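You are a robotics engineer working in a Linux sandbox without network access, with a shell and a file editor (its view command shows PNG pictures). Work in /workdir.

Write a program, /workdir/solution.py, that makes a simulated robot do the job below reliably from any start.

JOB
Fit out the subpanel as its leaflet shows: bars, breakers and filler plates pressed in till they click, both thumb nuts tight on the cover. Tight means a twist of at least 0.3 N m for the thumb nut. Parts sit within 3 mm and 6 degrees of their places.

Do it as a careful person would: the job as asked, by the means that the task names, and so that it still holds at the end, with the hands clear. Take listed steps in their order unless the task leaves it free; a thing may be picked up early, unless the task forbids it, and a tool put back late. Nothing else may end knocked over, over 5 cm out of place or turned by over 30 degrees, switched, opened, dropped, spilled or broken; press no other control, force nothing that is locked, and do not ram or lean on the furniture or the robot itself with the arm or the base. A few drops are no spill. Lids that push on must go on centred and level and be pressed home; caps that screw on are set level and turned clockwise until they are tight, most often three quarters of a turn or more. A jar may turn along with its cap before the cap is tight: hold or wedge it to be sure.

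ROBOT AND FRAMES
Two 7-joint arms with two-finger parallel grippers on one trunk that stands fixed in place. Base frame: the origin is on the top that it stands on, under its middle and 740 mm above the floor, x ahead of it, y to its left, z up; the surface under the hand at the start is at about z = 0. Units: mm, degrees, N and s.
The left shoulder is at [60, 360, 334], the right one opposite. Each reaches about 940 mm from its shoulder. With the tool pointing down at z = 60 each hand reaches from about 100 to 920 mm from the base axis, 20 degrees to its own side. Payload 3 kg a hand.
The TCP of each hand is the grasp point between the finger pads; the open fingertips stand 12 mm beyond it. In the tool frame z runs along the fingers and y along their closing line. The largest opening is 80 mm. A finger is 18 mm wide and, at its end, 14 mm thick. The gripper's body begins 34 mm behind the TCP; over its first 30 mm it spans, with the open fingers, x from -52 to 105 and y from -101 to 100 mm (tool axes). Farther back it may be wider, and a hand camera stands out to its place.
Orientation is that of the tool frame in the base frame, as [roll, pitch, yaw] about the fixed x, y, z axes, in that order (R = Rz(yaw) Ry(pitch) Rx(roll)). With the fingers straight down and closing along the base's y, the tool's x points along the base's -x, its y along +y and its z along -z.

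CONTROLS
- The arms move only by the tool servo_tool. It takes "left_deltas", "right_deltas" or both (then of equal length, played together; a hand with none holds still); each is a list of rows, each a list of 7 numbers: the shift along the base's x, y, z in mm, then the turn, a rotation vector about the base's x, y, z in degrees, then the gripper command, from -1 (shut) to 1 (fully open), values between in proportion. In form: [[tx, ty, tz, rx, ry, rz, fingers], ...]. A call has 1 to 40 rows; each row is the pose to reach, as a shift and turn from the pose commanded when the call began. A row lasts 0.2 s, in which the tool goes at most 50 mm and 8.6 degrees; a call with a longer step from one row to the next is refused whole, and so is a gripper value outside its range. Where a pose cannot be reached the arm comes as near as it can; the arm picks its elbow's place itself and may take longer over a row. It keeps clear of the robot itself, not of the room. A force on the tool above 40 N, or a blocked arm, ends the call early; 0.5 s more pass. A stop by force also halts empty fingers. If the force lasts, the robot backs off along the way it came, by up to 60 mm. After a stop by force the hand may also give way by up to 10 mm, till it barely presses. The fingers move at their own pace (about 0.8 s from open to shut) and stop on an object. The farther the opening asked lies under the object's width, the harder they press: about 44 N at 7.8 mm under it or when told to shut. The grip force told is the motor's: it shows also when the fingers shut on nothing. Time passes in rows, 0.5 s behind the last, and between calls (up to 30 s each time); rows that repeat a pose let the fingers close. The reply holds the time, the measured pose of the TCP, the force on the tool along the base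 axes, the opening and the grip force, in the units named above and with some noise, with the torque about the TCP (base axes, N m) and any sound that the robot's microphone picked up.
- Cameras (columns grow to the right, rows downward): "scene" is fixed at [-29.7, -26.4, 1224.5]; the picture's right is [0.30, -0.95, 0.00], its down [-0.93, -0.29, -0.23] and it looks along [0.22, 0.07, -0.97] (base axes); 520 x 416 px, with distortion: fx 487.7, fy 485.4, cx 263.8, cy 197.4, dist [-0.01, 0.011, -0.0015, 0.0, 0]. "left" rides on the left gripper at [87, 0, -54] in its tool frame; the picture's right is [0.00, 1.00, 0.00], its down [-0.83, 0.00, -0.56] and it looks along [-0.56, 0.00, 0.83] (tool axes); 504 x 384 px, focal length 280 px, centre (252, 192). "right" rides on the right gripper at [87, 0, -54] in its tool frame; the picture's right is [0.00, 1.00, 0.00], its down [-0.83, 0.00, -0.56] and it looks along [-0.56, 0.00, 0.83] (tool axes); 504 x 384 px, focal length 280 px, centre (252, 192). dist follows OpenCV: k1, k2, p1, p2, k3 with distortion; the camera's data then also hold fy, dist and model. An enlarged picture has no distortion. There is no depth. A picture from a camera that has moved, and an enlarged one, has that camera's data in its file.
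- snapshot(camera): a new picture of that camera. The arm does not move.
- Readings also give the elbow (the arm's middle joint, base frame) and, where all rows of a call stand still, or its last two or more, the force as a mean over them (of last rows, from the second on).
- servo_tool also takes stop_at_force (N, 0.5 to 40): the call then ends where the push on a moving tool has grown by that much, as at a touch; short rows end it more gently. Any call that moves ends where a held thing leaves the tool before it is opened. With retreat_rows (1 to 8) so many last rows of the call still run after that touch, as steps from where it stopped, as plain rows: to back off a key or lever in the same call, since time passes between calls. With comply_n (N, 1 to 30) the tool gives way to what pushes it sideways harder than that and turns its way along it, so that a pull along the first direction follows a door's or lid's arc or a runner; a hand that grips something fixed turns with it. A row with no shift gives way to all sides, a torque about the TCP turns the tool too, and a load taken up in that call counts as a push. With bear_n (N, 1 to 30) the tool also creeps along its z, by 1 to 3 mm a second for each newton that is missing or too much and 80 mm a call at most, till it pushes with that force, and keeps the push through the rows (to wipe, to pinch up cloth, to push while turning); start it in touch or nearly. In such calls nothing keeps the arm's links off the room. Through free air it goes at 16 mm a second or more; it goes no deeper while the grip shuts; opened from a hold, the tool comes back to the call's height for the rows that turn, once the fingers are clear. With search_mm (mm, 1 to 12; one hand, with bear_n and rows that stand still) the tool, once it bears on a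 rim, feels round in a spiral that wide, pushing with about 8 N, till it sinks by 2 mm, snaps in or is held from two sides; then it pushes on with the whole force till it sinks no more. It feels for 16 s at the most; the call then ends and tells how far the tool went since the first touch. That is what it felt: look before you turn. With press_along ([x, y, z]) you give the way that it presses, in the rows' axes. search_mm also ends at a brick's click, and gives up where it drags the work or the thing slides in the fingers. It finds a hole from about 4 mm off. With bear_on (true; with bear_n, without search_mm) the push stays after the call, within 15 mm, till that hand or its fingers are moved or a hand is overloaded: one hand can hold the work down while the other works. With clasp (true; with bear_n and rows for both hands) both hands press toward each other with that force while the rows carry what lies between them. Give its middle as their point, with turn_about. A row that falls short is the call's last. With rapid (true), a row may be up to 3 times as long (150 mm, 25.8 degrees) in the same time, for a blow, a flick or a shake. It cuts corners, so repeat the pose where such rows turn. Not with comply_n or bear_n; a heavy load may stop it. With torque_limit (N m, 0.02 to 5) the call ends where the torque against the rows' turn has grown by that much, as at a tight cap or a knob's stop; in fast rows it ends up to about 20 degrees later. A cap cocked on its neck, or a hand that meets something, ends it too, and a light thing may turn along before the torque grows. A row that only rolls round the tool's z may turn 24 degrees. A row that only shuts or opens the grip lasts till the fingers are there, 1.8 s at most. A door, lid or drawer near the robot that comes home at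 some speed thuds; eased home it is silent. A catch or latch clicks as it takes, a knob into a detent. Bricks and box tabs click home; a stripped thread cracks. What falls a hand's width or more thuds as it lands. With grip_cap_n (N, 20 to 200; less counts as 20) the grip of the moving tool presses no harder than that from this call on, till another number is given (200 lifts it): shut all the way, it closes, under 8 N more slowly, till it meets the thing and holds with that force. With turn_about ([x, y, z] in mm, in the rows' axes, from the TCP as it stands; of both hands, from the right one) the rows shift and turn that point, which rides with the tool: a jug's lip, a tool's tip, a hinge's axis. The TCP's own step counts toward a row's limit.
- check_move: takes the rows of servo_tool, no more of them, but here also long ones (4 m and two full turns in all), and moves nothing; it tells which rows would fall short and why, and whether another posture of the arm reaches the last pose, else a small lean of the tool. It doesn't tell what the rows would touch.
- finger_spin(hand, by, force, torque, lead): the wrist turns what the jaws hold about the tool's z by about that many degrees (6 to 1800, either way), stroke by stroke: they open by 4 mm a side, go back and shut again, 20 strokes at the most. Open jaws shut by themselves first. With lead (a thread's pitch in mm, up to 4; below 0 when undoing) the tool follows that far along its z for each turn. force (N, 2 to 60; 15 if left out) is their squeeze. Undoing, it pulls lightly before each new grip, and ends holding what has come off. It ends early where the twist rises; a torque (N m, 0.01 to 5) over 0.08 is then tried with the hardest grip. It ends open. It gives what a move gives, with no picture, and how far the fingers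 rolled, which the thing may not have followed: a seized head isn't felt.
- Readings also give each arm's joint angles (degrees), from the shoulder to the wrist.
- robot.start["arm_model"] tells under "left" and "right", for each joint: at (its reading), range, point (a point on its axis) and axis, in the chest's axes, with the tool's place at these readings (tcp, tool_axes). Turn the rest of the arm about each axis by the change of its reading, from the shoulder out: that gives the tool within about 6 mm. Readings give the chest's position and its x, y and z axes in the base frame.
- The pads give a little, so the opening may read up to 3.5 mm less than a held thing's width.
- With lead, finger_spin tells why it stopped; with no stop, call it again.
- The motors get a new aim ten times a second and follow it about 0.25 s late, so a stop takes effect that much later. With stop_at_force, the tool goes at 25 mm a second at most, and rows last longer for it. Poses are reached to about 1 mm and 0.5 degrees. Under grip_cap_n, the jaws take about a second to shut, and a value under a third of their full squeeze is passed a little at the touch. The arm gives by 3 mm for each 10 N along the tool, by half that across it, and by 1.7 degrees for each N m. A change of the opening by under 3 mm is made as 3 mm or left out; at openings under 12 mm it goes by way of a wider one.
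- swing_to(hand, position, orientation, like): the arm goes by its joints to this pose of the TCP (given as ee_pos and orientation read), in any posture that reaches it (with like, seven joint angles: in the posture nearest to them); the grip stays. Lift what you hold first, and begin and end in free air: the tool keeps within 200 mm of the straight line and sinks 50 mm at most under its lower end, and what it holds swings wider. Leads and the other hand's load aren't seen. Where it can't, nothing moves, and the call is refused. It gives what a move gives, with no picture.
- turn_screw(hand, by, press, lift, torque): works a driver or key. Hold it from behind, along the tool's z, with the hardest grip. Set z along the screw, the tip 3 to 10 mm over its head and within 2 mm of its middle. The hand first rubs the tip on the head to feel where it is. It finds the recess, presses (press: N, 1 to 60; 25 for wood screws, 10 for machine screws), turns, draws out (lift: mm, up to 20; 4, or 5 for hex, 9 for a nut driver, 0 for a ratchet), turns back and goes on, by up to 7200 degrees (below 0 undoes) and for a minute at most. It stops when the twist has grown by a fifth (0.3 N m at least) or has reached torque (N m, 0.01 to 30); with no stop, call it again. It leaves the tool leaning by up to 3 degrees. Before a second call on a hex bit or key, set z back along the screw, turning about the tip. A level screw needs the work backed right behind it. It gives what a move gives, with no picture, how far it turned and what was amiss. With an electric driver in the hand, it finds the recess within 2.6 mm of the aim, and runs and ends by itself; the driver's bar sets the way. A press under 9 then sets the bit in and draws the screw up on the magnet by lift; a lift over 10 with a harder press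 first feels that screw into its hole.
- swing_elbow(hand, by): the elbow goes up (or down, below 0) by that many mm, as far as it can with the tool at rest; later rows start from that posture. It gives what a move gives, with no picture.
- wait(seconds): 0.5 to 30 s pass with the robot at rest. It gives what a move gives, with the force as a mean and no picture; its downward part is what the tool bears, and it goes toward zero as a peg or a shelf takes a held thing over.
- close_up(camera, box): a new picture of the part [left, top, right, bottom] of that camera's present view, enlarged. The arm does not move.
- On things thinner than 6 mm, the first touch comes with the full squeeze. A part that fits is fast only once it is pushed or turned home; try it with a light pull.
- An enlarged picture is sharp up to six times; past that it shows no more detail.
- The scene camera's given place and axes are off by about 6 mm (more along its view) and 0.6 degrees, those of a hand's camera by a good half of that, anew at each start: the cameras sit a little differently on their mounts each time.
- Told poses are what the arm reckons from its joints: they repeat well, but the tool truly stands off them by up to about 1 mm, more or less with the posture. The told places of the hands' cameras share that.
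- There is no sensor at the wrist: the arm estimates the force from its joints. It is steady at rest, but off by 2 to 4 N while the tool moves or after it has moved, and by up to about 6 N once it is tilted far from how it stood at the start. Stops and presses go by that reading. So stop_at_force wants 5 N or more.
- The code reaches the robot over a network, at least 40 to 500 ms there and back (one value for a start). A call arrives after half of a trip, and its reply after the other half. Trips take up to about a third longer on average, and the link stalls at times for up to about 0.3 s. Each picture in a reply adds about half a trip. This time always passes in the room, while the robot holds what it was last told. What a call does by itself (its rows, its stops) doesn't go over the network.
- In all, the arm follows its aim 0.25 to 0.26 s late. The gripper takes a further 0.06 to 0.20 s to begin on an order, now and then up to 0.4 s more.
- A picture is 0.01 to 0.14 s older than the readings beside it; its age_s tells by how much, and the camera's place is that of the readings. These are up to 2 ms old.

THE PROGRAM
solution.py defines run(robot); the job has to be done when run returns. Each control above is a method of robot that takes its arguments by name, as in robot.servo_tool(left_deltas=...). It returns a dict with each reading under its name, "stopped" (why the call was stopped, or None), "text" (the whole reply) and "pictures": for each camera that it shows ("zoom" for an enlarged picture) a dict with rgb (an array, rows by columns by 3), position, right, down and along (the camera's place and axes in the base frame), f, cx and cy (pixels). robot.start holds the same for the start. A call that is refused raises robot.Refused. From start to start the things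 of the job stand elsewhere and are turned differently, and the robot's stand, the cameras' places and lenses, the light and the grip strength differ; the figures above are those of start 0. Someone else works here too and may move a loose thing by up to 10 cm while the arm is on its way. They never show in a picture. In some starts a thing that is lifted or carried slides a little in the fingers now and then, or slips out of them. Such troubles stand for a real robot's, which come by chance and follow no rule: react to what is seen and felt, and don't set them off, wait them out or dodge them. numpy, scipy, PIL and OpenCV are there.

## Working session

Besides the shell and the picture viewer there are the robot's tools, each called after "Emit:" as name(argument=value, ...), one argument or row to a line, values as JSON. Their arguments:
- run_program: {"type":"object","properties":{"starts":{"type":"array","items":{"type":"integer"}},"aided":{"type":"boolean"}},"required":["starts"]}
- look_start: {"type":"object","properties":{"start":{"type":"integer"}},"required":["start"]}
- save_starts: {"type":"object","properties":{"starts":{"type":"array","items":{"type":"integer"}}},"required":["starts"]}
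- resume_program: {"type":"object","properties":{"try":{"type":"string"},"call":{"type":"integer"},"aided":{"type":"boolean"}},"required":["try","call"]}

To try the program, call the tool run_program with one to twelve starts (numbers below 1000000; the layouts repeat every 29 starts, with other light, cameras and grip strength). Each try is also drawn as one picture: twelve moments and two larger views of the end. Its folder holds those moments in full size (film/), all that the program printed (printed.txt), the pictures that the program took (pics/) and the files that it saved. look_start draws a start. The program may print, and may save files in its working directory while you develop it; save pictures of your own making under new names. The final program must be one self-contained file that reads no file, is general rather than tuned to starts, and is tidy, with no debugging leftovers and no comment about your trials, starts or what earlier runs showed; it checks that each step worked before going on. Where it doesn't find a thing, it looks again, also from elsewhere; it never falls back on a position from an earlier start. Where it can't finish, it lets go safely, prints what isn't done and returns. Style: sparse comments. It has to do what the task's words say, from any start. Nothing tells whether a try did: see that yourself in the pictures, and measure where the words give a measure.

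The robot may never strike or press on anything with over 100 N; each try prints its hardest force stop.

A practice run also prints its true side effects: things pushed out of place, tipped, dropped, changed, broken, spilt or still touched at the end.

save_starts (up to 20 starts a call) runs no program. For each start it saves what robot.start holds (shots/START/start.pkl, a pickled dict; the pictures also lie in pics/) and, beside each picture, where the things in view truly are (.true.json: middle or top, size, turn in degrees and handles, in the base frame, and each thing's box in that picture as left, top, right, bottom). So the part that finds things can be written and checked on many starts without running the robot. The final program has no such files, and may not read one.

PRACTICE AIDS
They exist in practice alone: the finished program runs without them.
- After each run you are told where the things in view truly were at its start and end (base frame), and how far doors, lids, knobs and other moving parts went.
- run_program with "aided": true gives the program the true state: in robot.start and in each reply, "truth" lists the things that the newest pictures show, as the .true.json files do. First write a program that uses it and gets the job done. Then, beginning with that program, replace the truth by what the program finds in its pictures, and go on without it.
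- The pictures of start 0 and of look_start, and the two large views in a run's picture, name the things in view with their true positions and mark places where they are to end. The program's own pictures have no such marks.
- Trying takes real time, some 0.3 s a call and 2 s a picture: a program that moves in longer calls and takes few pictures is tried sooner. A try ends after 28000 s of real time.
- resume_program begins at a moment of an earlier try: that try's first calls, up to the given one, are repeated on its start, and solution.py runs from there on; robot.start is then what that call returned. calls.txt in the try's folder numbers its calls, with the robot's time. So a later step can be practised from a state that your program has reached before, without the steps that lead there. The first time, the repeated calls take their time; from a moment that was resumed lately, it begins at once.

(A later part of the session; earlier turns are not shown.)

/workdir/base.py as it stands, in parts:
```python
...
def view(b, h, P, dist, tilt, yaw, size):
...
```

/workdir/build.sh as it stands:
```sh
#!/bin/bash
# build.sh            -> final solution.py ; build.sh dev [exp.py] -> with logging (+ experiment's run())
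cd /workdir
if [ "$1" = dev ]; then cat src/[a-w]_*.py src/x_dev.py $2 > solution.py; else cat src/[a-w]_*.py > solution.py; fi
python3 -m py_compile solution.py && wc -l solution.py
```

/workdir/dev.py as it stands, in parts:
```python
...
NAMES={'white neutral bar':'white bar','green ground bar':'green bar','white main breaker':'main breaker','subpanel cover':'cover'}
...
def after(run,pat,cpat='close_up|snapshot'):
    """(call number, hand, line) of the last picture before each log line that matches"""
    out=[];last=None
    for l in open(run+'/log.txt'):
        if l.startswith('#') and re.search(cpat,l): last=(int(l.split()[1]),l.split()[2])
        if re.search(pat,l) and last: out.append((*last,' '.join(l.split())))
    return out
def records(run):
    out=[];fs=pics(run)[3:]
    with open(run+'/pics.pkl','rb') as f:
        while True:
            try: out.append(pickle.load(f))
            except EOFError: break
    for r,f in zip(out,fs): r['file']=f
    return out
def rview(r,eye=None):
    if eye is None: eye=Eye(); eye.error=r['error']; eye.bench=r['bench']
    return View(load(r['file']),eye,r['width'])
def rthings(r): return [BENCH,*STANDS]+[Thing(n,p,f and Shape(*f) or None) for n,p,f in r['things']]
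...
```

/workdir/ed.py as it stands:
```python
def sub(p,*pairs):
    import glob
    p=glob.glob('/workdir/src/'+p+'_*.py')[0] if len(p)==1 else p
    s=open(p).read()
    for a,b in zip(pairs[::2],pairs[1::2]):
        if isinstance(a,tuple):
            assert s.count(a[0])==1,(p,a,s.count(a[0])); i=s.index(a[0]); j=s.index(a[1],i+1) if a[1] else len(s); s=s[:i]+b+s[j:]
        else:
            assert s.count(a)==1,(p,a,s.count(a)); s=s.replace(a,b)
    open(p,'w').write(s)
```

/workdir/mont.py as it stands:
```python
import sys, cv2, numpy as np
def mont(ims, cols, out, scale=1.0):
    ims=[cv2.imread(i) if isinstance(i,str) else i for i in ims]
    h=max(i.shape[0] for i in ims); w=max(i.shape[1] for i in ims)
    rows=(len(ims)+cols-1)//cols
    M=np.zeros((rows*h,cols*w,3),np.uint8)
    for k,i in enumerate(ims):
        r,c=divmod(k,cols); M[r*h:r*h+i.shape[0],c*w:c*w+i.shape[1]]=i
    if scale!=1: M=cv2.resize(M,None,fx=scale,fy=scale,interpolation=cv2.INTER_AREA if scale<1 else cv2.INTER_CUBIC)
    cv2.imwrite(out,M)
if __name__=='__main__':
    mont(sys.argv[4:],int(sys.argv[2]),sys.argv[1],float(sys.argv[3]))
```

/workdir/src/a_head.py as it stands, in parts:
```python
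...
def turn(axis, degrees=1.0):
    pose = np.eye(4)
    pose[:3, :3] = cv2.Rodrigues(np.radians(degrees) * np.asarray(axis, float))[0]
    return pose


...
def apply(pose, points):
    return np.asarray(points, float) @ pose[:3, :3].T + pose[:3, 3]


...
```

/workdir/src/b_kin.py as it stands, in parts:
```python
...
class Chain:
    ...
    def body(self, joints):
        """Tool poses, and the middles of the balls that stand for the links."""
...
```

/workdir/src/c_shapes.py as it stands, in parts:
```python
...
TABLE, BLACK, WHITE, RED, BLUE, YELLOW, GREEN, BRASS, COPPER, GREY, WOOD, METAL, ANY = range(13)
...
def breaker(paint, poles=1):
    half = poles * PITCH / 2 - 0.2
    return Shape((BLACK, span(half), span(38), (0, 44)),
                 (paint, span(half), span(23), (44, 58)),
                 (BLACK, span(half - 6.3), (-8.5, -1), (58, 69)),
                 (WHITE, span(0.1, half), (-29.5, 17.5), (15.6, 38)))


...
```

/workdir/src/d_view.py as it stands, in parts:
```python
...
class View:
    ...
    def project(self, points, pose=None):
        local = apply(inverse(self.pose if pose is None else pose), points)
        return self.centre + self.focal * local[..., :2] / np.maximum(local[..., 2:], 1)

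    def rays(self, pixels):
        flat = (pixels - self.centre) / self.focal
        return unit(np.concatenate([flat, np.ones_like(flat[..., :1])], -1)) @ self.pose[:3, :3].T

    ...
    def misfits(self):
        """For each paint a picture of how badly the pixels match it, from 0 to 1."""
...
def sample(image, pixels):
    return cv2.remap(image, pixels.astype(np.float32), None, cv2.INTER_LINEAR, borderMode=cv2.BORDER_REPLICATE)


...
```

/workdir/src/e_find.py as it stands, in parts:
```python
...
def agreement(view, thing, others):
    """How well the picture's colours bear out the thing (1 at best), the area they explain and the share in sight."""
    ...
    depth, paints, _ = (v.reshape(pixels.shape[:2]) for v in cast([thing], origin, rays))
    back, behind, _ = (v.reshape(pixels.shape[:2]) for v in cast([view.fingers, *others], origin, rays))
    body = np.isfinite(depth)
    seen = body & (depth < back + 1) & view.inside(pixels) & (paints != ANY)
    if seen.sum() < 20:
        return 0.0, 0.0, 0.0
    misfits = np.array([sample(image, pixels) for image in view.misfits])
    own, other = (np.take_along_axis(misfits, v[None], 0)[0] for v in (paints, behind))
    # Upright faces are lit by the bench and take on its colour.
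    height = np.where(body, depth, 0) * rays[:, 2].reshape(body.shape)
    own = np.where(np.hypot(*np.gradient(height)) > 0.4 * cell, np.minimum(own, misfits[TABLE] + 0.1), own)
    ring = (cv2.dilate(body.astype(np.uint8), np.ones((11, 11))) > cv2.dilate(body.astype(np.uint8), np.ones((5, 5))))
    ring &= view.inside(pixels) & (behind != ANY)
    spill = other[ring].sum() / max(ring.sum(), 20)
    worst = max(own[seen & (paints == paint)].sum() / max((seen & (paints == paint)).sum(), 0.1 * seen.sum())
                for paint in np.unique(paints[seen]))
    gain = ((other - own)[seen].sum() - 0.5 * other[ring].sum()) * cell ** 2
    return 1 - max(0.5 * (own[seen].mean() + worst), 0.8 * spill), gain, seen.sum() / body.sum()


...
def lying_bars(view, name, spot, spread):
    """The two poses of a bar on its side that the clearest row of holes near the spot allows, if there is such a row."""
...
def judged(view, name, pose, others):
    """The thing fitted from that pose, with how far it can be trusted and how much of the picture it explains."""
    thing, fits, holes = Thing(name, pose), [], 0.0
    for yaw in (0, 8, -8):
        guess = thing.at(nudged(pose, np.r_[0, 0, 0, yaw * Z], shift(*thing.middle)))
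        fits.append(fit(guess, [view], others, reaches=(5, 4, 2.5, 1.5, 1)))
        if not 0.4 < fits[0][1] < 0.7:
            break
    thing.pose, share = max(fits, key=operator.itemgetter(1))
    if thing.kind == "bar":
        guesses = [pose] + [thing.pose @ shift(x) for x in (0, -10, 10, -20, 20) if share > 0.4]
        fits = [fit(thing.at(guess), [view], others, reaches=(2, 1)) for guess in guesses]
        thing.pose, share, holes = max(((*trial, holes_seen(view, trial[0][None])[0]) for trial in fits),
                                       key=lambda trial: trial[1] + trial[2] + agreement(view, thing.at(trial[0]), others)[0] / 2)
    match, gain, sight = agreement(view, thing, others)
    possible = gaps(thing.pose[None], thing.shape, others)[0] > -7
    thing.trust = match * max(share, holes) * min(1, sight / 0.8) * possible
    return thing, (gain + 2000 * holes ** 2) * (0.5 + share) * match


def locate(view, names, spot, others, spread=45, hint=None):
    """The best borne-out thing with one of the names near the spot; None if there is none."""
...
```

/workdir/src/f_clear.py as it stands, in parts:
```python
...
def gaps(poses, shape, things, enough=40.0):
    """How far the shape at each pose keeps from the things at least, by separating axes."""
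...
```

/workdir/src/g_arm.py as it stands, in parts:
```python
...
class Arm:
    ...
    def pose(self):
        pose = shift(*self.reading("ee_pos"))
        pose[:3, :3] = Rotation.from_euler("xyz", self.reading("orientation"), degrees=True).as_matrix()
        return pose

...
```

View /workdir/tmp/a.png

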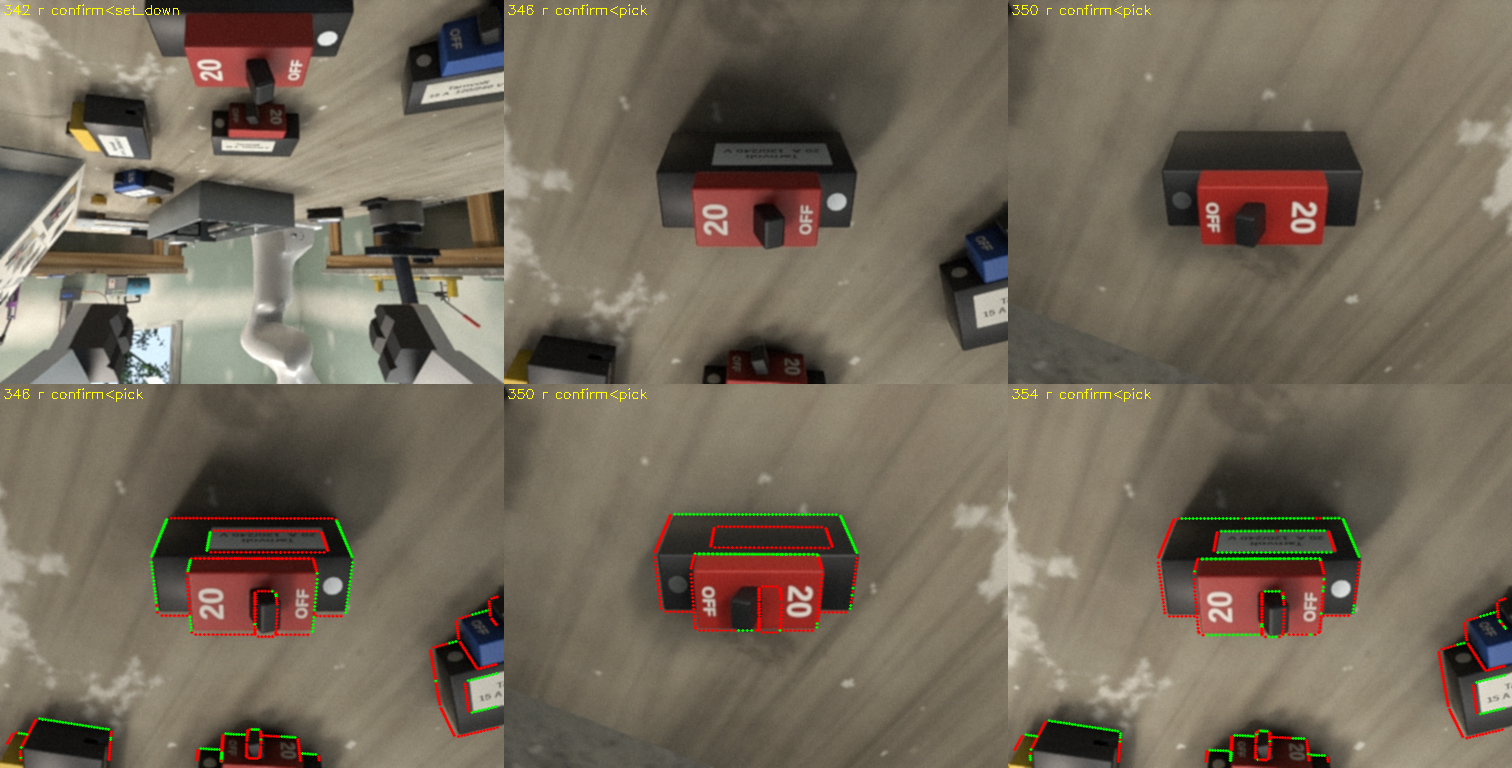

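```bash
cd /workdir && cat > tmp/k1.py <<'E'
import sys; sys.path.insert(0,'/workdir')
from dev import *
tot=collections.Counter()
for run in sorted(glob.glob('runs/03[47]*'))[int(sys.argv[1])::2]:
    R={r['n']:r for r in records(run)}
    for n,h,l in after(run,r"locate .*\['\w+ breaker'\] "):
        r=R.get(n)
        if not r or 'set_down' in r['who'] or 'None' in l: continue
        name=l.split("'")[1]; spot=np.array(l.split('[')[2].split(']')[0].split(),float)
        tr=[t for t in r['truth'] if NAMES.get(t['name'],t['name'])==name and np.linalg.norm((t['centre']-spot)[:2])<30]
        if not tr: continue
        t=tr[0]; standing=t['tilt']<10
        if not standing and n%3: continue
        v=rview(r); T=[x for x in rthings(r) if not(x.name==name and np.linalg.norm((x.middle-spot)[:2])<15)]
        f=locate(v,[name],spot,T,30)
        if not f: res='none'
        elif standing: res='ok' if f.pose[2,2]>.9 and f.pose[:2,0]@(np.cos(np.radians(t['yaw'])),np.sin(np.radians(t['yaw'])))>.95 else 'BAD'
        else:
            old=np.array(l.split(' x [')[1].split(']')[0].split(),float); oz=np.array(l.split(' z [')[1].split(']')[0].split(),float)
            res='ok' if old@f.pose[:3,0]>.95 and oz@f.pose[:3,2]>.95 else 'DIFF'
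        tot[standing,res]+=1
        if res!='ok': print(run,n,name,r['who'],standing,res,flush=True)
print(tot)
E
export OMP_NUM_THREADS=1; time (python3 tmp/k1.py 0 > tmp/k1a.txt & python3 tmp/k1.py 1 > tmp/k1b.txt; wait); cat tmp/k1[ab].txt
```

```text
runs/034_start120 362 red breaker look<confirm<pick True none
runs/034_start120 743 blue breaker look<confirm<pick True none
runs/034_start123 525 yellow breaker look<confirm<pick True BAD
runs/034_start142 555 yellow breaker look<confirm<pick True none
runs/037_start157 399 main breaker look<confirm<pick False DIFF
Counter({(True, 'ok'): 82, (False, 'ok'): 73, (True, 'none'): 3, (True, 'BAD'): 1, (False, 'DIFF'): 1})
runs/034_start144 106 blue breaker look<take_stock<g True BAD
runs/037_start142 346 red breaker look<confirm<pick True BAD
runs/037_start142 354 red breaker look<confirm<pick True BAD
runs/037_start142 383 red breaker look<confirm<pick True BAD
runs/037_start142 777 blue breaker look<confirm<pick True BAD
runs/037_start150 131 blue breaker look<take_stock<g True none
runs/037_start150 413 red breaker look<confirm<pick True BAD
Counter({(True, 'ok'): 93, (False, 'ok'): 73, (True, 'BAD'): 6, (True, 'none'): 1})
real	2m48.468s
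user	5m12.639s
sys	0m1.367s
```

```bash
cd /workdir && python3 - <<'E'
from ed import sub
sub('e','''def judged(view, name, pose, others):''','''def toggle_seen(view, breaker):
    """How clearly a breaker's toggle shows on its own side (1) or on the opposite one (-1)."""
    own, opposite = sample(view.misfits[BLACK], view.project(apply(breaker.pose, [[(0, -4.75, 62), (0, 4.75, 62)]])))[0]
    return opposite - own


def judged(view, name, pose, others):''',
'''    return thing, (gain + 2000 * holes ** 2) * (0.5 + share) * match
''','''    toggle = toggle_seen(view, thing) if thing.kind == "breaker" else 0
    return thing, (gain + 2000 * holes ** 2) * (0.5 + share) * match * (1 + toggle / 4)
''','''            guesses += [(pose, 1) for pose in lying_bars(view, name, spot, spread)]
''','''            guesses += [(pose, 1) for pose in lying_bars(view, name, spot, spread)]
        if name.endswith("breaker"):
            guesses += [(pose @ turn(Z, 180), odds) for pose, odds in guesses if pose[2, 2] > 0.9]
''')
E
export OMP_NUM_THREADS=1; time (python3 tmp/k1.py 0 > tmp/k1a.txt & python3 tmp/k1.py 1 > tmp/k1b.txt; wait); cat tmp/k1[ab].txt
```

```text
runs/034_start120 362 red breaker look<confirm<pick True BAD
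runs/034_start120 743 blue breaker look<confirm<pick True BAD
runs/034_start142 555 yellow breaker look<confirm<pick True BAD
runs/037_start157 399 main breaker look<confirm<pick False DIFF
Counter({(True, 'ok'): 83, (False, 'ok'): 73, (True, 'BAD'): 3, (False, 'DIFF'): 1})
runs/037_start142 346 red breaker look<confirm<pick True BAD
runs/037_start142 354 red breaker look<confirm<pick True BAD
runs/037_start142 383 red breaker look<confirm<pick True BAD
runs/037_start150 131 blue breaker look<take_stock<g True none
runs/037_start150 413 red breaker look<confirm<pick True BAD
Counter({(True, 'ok'): 95, (False, 'ok'): 73, (True, 'BAD'): 4, (True, 'none'): 1})
real	3m2.441s
user	5m42.807s
sys	0m0.958s
```

```bash
cd /workdir && cat > tmp/k2.py <<'E'
import sys; sys.path.insert(0,'/workdir')
import dev
from dev import *
_j=dev.judged
def j(v,name,pose,others):
    t,m=_j(v,name,pose,others); a=agreement(v,t,others)
    print('   ',t.pose[:3,0],t.pose[:3,2],'trust %.2f merit %.0f match %.2f gain %.0f toggle %.2f'%(t.trust,m,a[0],a[1],toggle_seen(v,t)),'share %.2f'%(t.trust/a[0])); return t,m
dev.judged=j
ims=[]
for run,n,name in (('034_start120',362,'red'),('034_start120',743,'blue'),('034_start142',555,'yellow'),('037_start142',346,'red'),('037_start150',413,'red'),('037_start150',131,'blue')):
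    name+=' breaker'; r={r['n']:r for r in records('runs/'+run)}[n]; v=rview(r)
    t=min((t for t in r['truth'] if t['name']==name and t['tilt']<10),key=lambda t:np.linalg.norm(v.project(np.array(t['centre'],float))-v.size/2)); spot=np.array(t['centre'],float)
    print(run,n,np.cos(np.radians(t['yaw'])).round(2),np.sin(np.radians(t['yaw'])).round(2))
    locate(v,[name],spot,[x for x in rthings(r) if not(x.name==name and np.linalg.norm((x.middle-spot)[:2])<15)],30)
    ims.append(cv2.resize(v.rgb[:,:,::-1],(420,320)))
cv2.imwrite('tmp/a.png',np.vstack([np.hstack(ims[:3]),np.hstack(ims[3:])]))
E
python3 tmp/k2.py; sed -n '/^def tones/,/^class Edges/p' src/d_view.py | head -120
```

```text
034_start120 362 0.86 -0.52
    [ 0.86 -0.5   0.  ] [-0.  0.  1.] trust 0.37 merit 1917 match 0.52 gain 2458 toggle 1.00 share 0.70
    [-0.86  0.51  0.  ] [ 0. -0.  1.] trust 0.48 merit 1581 match 0.81 gain 2384 toggle -1.00 share 0.59
034_start120 743 0.87 -0.5
    [ 0.87 -0.49 -0.  ] [0. 0. 1.] trust 0.38 merit 2055 match 0.54 gain 2530 toggle 1.00 share 0.70
    [-0.87  0.49  0.  ] [ 0. -0.  1.] trust 0.48 merit 1643 match 0.83 gain 2460 toggle -1.00 share 0.58
034_start142 555 0.87 -0.5
    [-0.85  0.53  0.  ] [ 0. -0.  1.] trust 0.48 merit 1720 match 0.85 gain 2523 toggle -1.00 share 0.56
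    [ 0.85 -0.53 -0.  ] [-0. -0.  1.] trust 0.41 merit 2141 match 0.56 gain 2475 toggle 1.00 share 0.74
037_start142 346 0.5 -0.87
    [-0.5   0.87  0.  ] [ 0. -0.  1.] trust 0.64 merit 2120 match 0.82 gain 2696 toggle -1.00 share 0.78
    [ 0.5  -0.86 -0.  ] [ 0. -0.  1.] trust 0.36 merit 1802 match 0.40 gain 2564 toggle 1.00 share 0.90
037_start150 413 0.75 -0.66
    [ 0.75 -0.66  0.  ] [-0.  0.  1.] trust 0.38 merit 1705 match 0.48 gain 2198 toggle 1.00 share 0.81
    [ 0. -0. -1.] [-0.99  0.16 -0.  ] trust 0.18 merit 1324 match 0.65 gain 2098 toggle 1.00 share 0.28
    [-0.75  0.66  0.  ] [ 0. -0.  1.] trust 0.53 merit 1519 match 0.79 gain 2191 toggle -1.00 share 0.68
037_start150 131 -0.21 0.98
    [-0.2   0.98  0.  ] [ 0. -0.  1.] trust 0.33 merit 2673 match 0.59 gain 3672 toggle 0.67 share 0.57
    [ 0. -0. -1.] [-0.2   0.98 -0.  ] trust 0.00 merit 1030 match 0.62 gain 1942 toggle -0.73 share 0.00
    [0. 0. 1.] [-0.2   0.98 -0.  ] trust 0.00 merit 651 match 0.34 gain 1971 toggle 0.33 share 0.00
    [ 0.2  -0.98 -0.  ] [ 0. -0.  1.] trust 0.16 merit 832 match 0.38 gain 2839 toggle -0.66 share 0.44
def tones(rgb):
    logs = np.log(rgb + 6.0)
    return logs.mean(-1), -np.diff(logs, axis=-1)


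class Eye:
    """A hand's camera: how it truly sits on its mount, and how it sees the bench's colour."""

    MOUNT = np.array([[0, -0.8268, -0.5625, 87], [1, 0, 0, 0], [0, -0.5625, 0.8268, -54], [0, 0, 0, 1]])

    def __init__(self):
        self.error = np.eye(4)
        self.bench = np.array([140.0, 130.0, 115.0])

    def learn_bench(self, views, things, rank=0.5):
        """Takes the colour of this rank in warmth, among all that no known thing hides."""
        ground, colours = np.stack(np.meshgrid(np.arange(100, 540, 8), np.arange(-400, 400, 8), [0]), -1)[:, :, 0], []
        for view in views:
            origin, pixels = view.pose[:3, 3], view.project(ground)
            bare = cast([view.fingers, *things], origin, unit(ground - origin).reshape(-1, 3))[1] == TABLE
            colours.append(sample(view.smooth, pixels)[view.inside(pixels) & bare.reshape(ground.shape[:2])])
        colours = np.concatenate(colours)
        warmth = tones(colours)[1].sum(1)
        self.bench = colours[np.abs(warmth - np.quantile(warmth, rank)) < 0.03].mean(0)


class View:
    def __init__(self, picture, eye, opening=80.0):
        self.eye, self.rgb, self.focal = eye, picture["rgb"], picture["f"]
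        self.centre = np.array([picture["cx"], picture["cy"]]) - 0.5
        self.size = np.array(self.rgb.shape[1::-1])
        self.told = shift(*picture["position"])
        self.told[:3, :3] = np.transpose([picture["right"], picture["down"], picture["along"]])
        self.smooth = cv2.GaussianBlur(self.rgb.astype(np.float32), (0, 0), 1.0)
        self.fingers = Thing("fingers", self.told @ inverse(Eye.MOUNT), Shape(*finger_blocks(opening, 1.0)))

    @property
    def pose(self):
        return self.told @ self.eye.error

    def project(self, points, pose=None):
        local = apply(inverse(self.pose if pose is None else pose), points)
        return self.centre + self.focal * local[..., :2] / np.maximum(local[..., 2:], 1)

    def rays(self, pixels):
        flat = (pixels - self.centre) / self.focal
        return unit(np.concatenate([flat, np.ones_like(flat[..., :1])], -1)) @ self.pose[:3, :3].T

    def inside(self, pixels, margin=2):
        return ((pixels >= margin) & (pixels <= self.size - 1 - margin)).all(-1)

    def misfits(self):
        """For each paint a picture of how badly the pixels match it, from 0 to 1."""
        (light, hue), (bench_light, bench_hue) = tones(self.smooth), tones(self.eye.bench)
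        light, hue = (light - bench_light).astype(np.float32), (hue - bench_hue).astype(np.float32)
        glare = np.clip((self.smooth.max(2) - 235) / 15, 0, 1)
        light += 0.2 * np.clip((self.smooth.mean(2) - 205) / 45, 0, 1)

        def level(values, weight):
            small = cv2.resize(np.dstack([values, weight > 0]) * weight[..., None], None, fx=1 / 8, fy=1 / 8, interpolation=cv2.INTER_AREA)
            small = cv2.GaussianBlur(small, (0, 0), min(self.focal / 45, 25))
            return cv2.resize(small[..., :-1] / (small[..., -1:] + 0.03), self.size)

        for first in (True, False, False):
            bare = (np.linalg.norm(hue - 0.3 * (hue @ WARM)[..., None] * WARM, axis=2) < 0.045) & (light > -1.2) & (light < 0.6)
            if bare.mean() > 0.15:
                light -= first * np.quantile(light[bare], 0.6)
                weight = bare * np.exp(-np.square(light / np.where(light > 0, 0.22, 0.35)))
                hue -= level(hue, weight)
                light -= level(light, weight)
        noise = 0.02 + 1.2 / (self.smooth.mean(2) + 6)
        out = []
        for paint, (least, _, most, *usual) in enumerate(LOOKS[:ANY].astype(np.float32)):
            off, width = hue - usual, noise
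            if RED <= paint <= COPPER:
                vivid = (usual - NEUTRAL).astype(np.float32)
                off = off - np.clip(off @ vivid / (vivid @ vivid), -0.5, 0.5)[..., None] * vivid
                width = noise + 0.06 * np.linalg.norm(vivid)
            elif paint in (WHITE, METAL):
                width = noise + 0.12 * np.clip(light - 0.1, 0, 0.3)
            elif paint == BLACK:
                width = noise + 0.15 * np.maximum(0, -0.5 - light) + 0.4 * np.maximum(0, -1.2 - light)
            square = (off ** 2).sum(2) / width ** 2 + ((light - np.clip(light, least, most)) / 0.12) ** 2
            misfit = np.clip((square - 1) / 8, 0, 1)
            out.append((misfit * (1 - 0.8 * glare) if paint in (WHITE, YELLOW, BRASS, METAL) else misfit).astype(np.float32))
        out[BRASS] = np.minimum(out[BRASS], out[WHITE] + 0.4)
        return out + [np.full_like(light, 0.3)]


def sample(image, pixels):
    return cv2.remap(image, pixels.astype(np.float32), None, cv2.INTER_LINEAR, borderMode=cv2.BORDER_REPLICATE)


@dataclass
class Edges:
```

View /workdir/tmp/a.png

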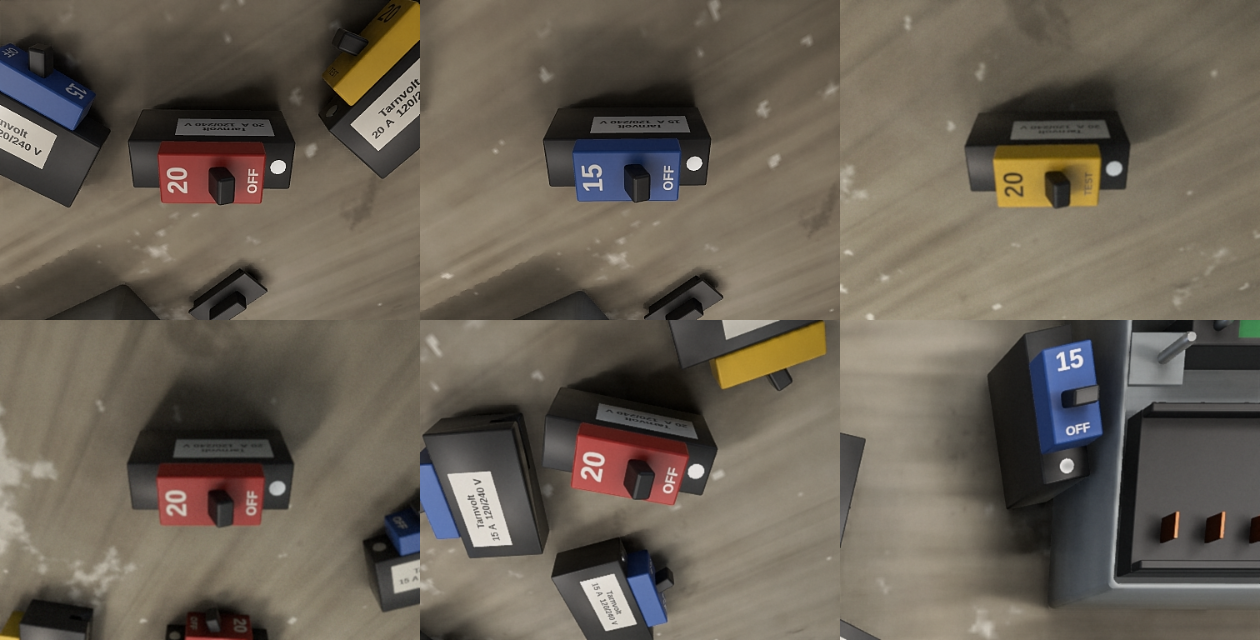

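```bash
cd /workdir && python3 - <<'E'
from ed import sub
sub('e','''    # Upright faces are lit by the bench and take on its colour.
    height = np.where(body, depth, 0) * rays[:, 2].reshape(body.shape)
    own = np.where(np.hypot(*np.gradient(height)) > 0.4 * cell, np.minimum(own, misfits[TABLE] + 0.1), own)
''','''    # Upright faces are lit by the bench and take on its colour, and a label on one may lie in deep shade.
    height = np.where(body, depth, 0) * rays[:, 2].reshape(body.shape)
    excused = np.where((paints == WHITE) & (thing.kind == "breaker"), 0.2, misfits[TABLE] + 0.1)
    own = np.where(np.hypot(*np.gradient(height)) > 0.4 * cell, np.minimum(own, excused), own)
''','''    toggle = toggle_seen(view, thing) if thing.kind == "breaker" else 0
    return thing, (gain + 2000 * holes ** 2) * (0.5 + share) * match * (1 + toggle / 4)
''','''    return thing, (gain + 2000 * holes ** 2) * (0.5 + share) * match
''','''    possible = gaps(thing.pose[None], thing.shape, others)[0] > -7
''','''    if thing.kind == "breaker":
        match *= 1 - 0.4 * turned_round(view, thing)
    possible = gaps(thing.pose[None], thing.shape, others)[0] > -7
''',('def toggle_seen','def judged'),'''def turned_round(view, breaker):
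    """How clearly a breaker's toggle shows on the other side than its pose has it, from 0 to 1."""
    own, opposite = sample(view.misfits[BLACK], view.project(apply(breaker.pose, [[(0, -4.75, 62), (0, 4.75, 62)]])))[0]
    return max(0, own - opposite)


''')
E
export OMP_NUM_THREADS=1; time (python3 tmp/k1.py 0 > tmp/k1a.txt & python3 tmp/k1.py 1 > tmp/k1b.txt; wait); cat tmp/k1[ab].txt
```

```text
runs/037_start157 399 main breaker look<confirm<pick False DIFF
Counter({(True, 'ok'): 86, (False, 'ok'): 73, (False, 'DIFF'): 1})
runs/037_start150 131 blue breaker look<take_stock<g True none
Counter({(True, 'ok'): 99, (False, 'ok'): 73, (True, 'none'): 1})
real	2m59.096s
user	5m38.780s
sys	0m0.842s
```

```bash
cd /workdir && ./build.sh dev && python3 -c "import solution" && mkdir -p bak/run038 && cp src/* bak/run038/
```

```text
2145 solution.py
```

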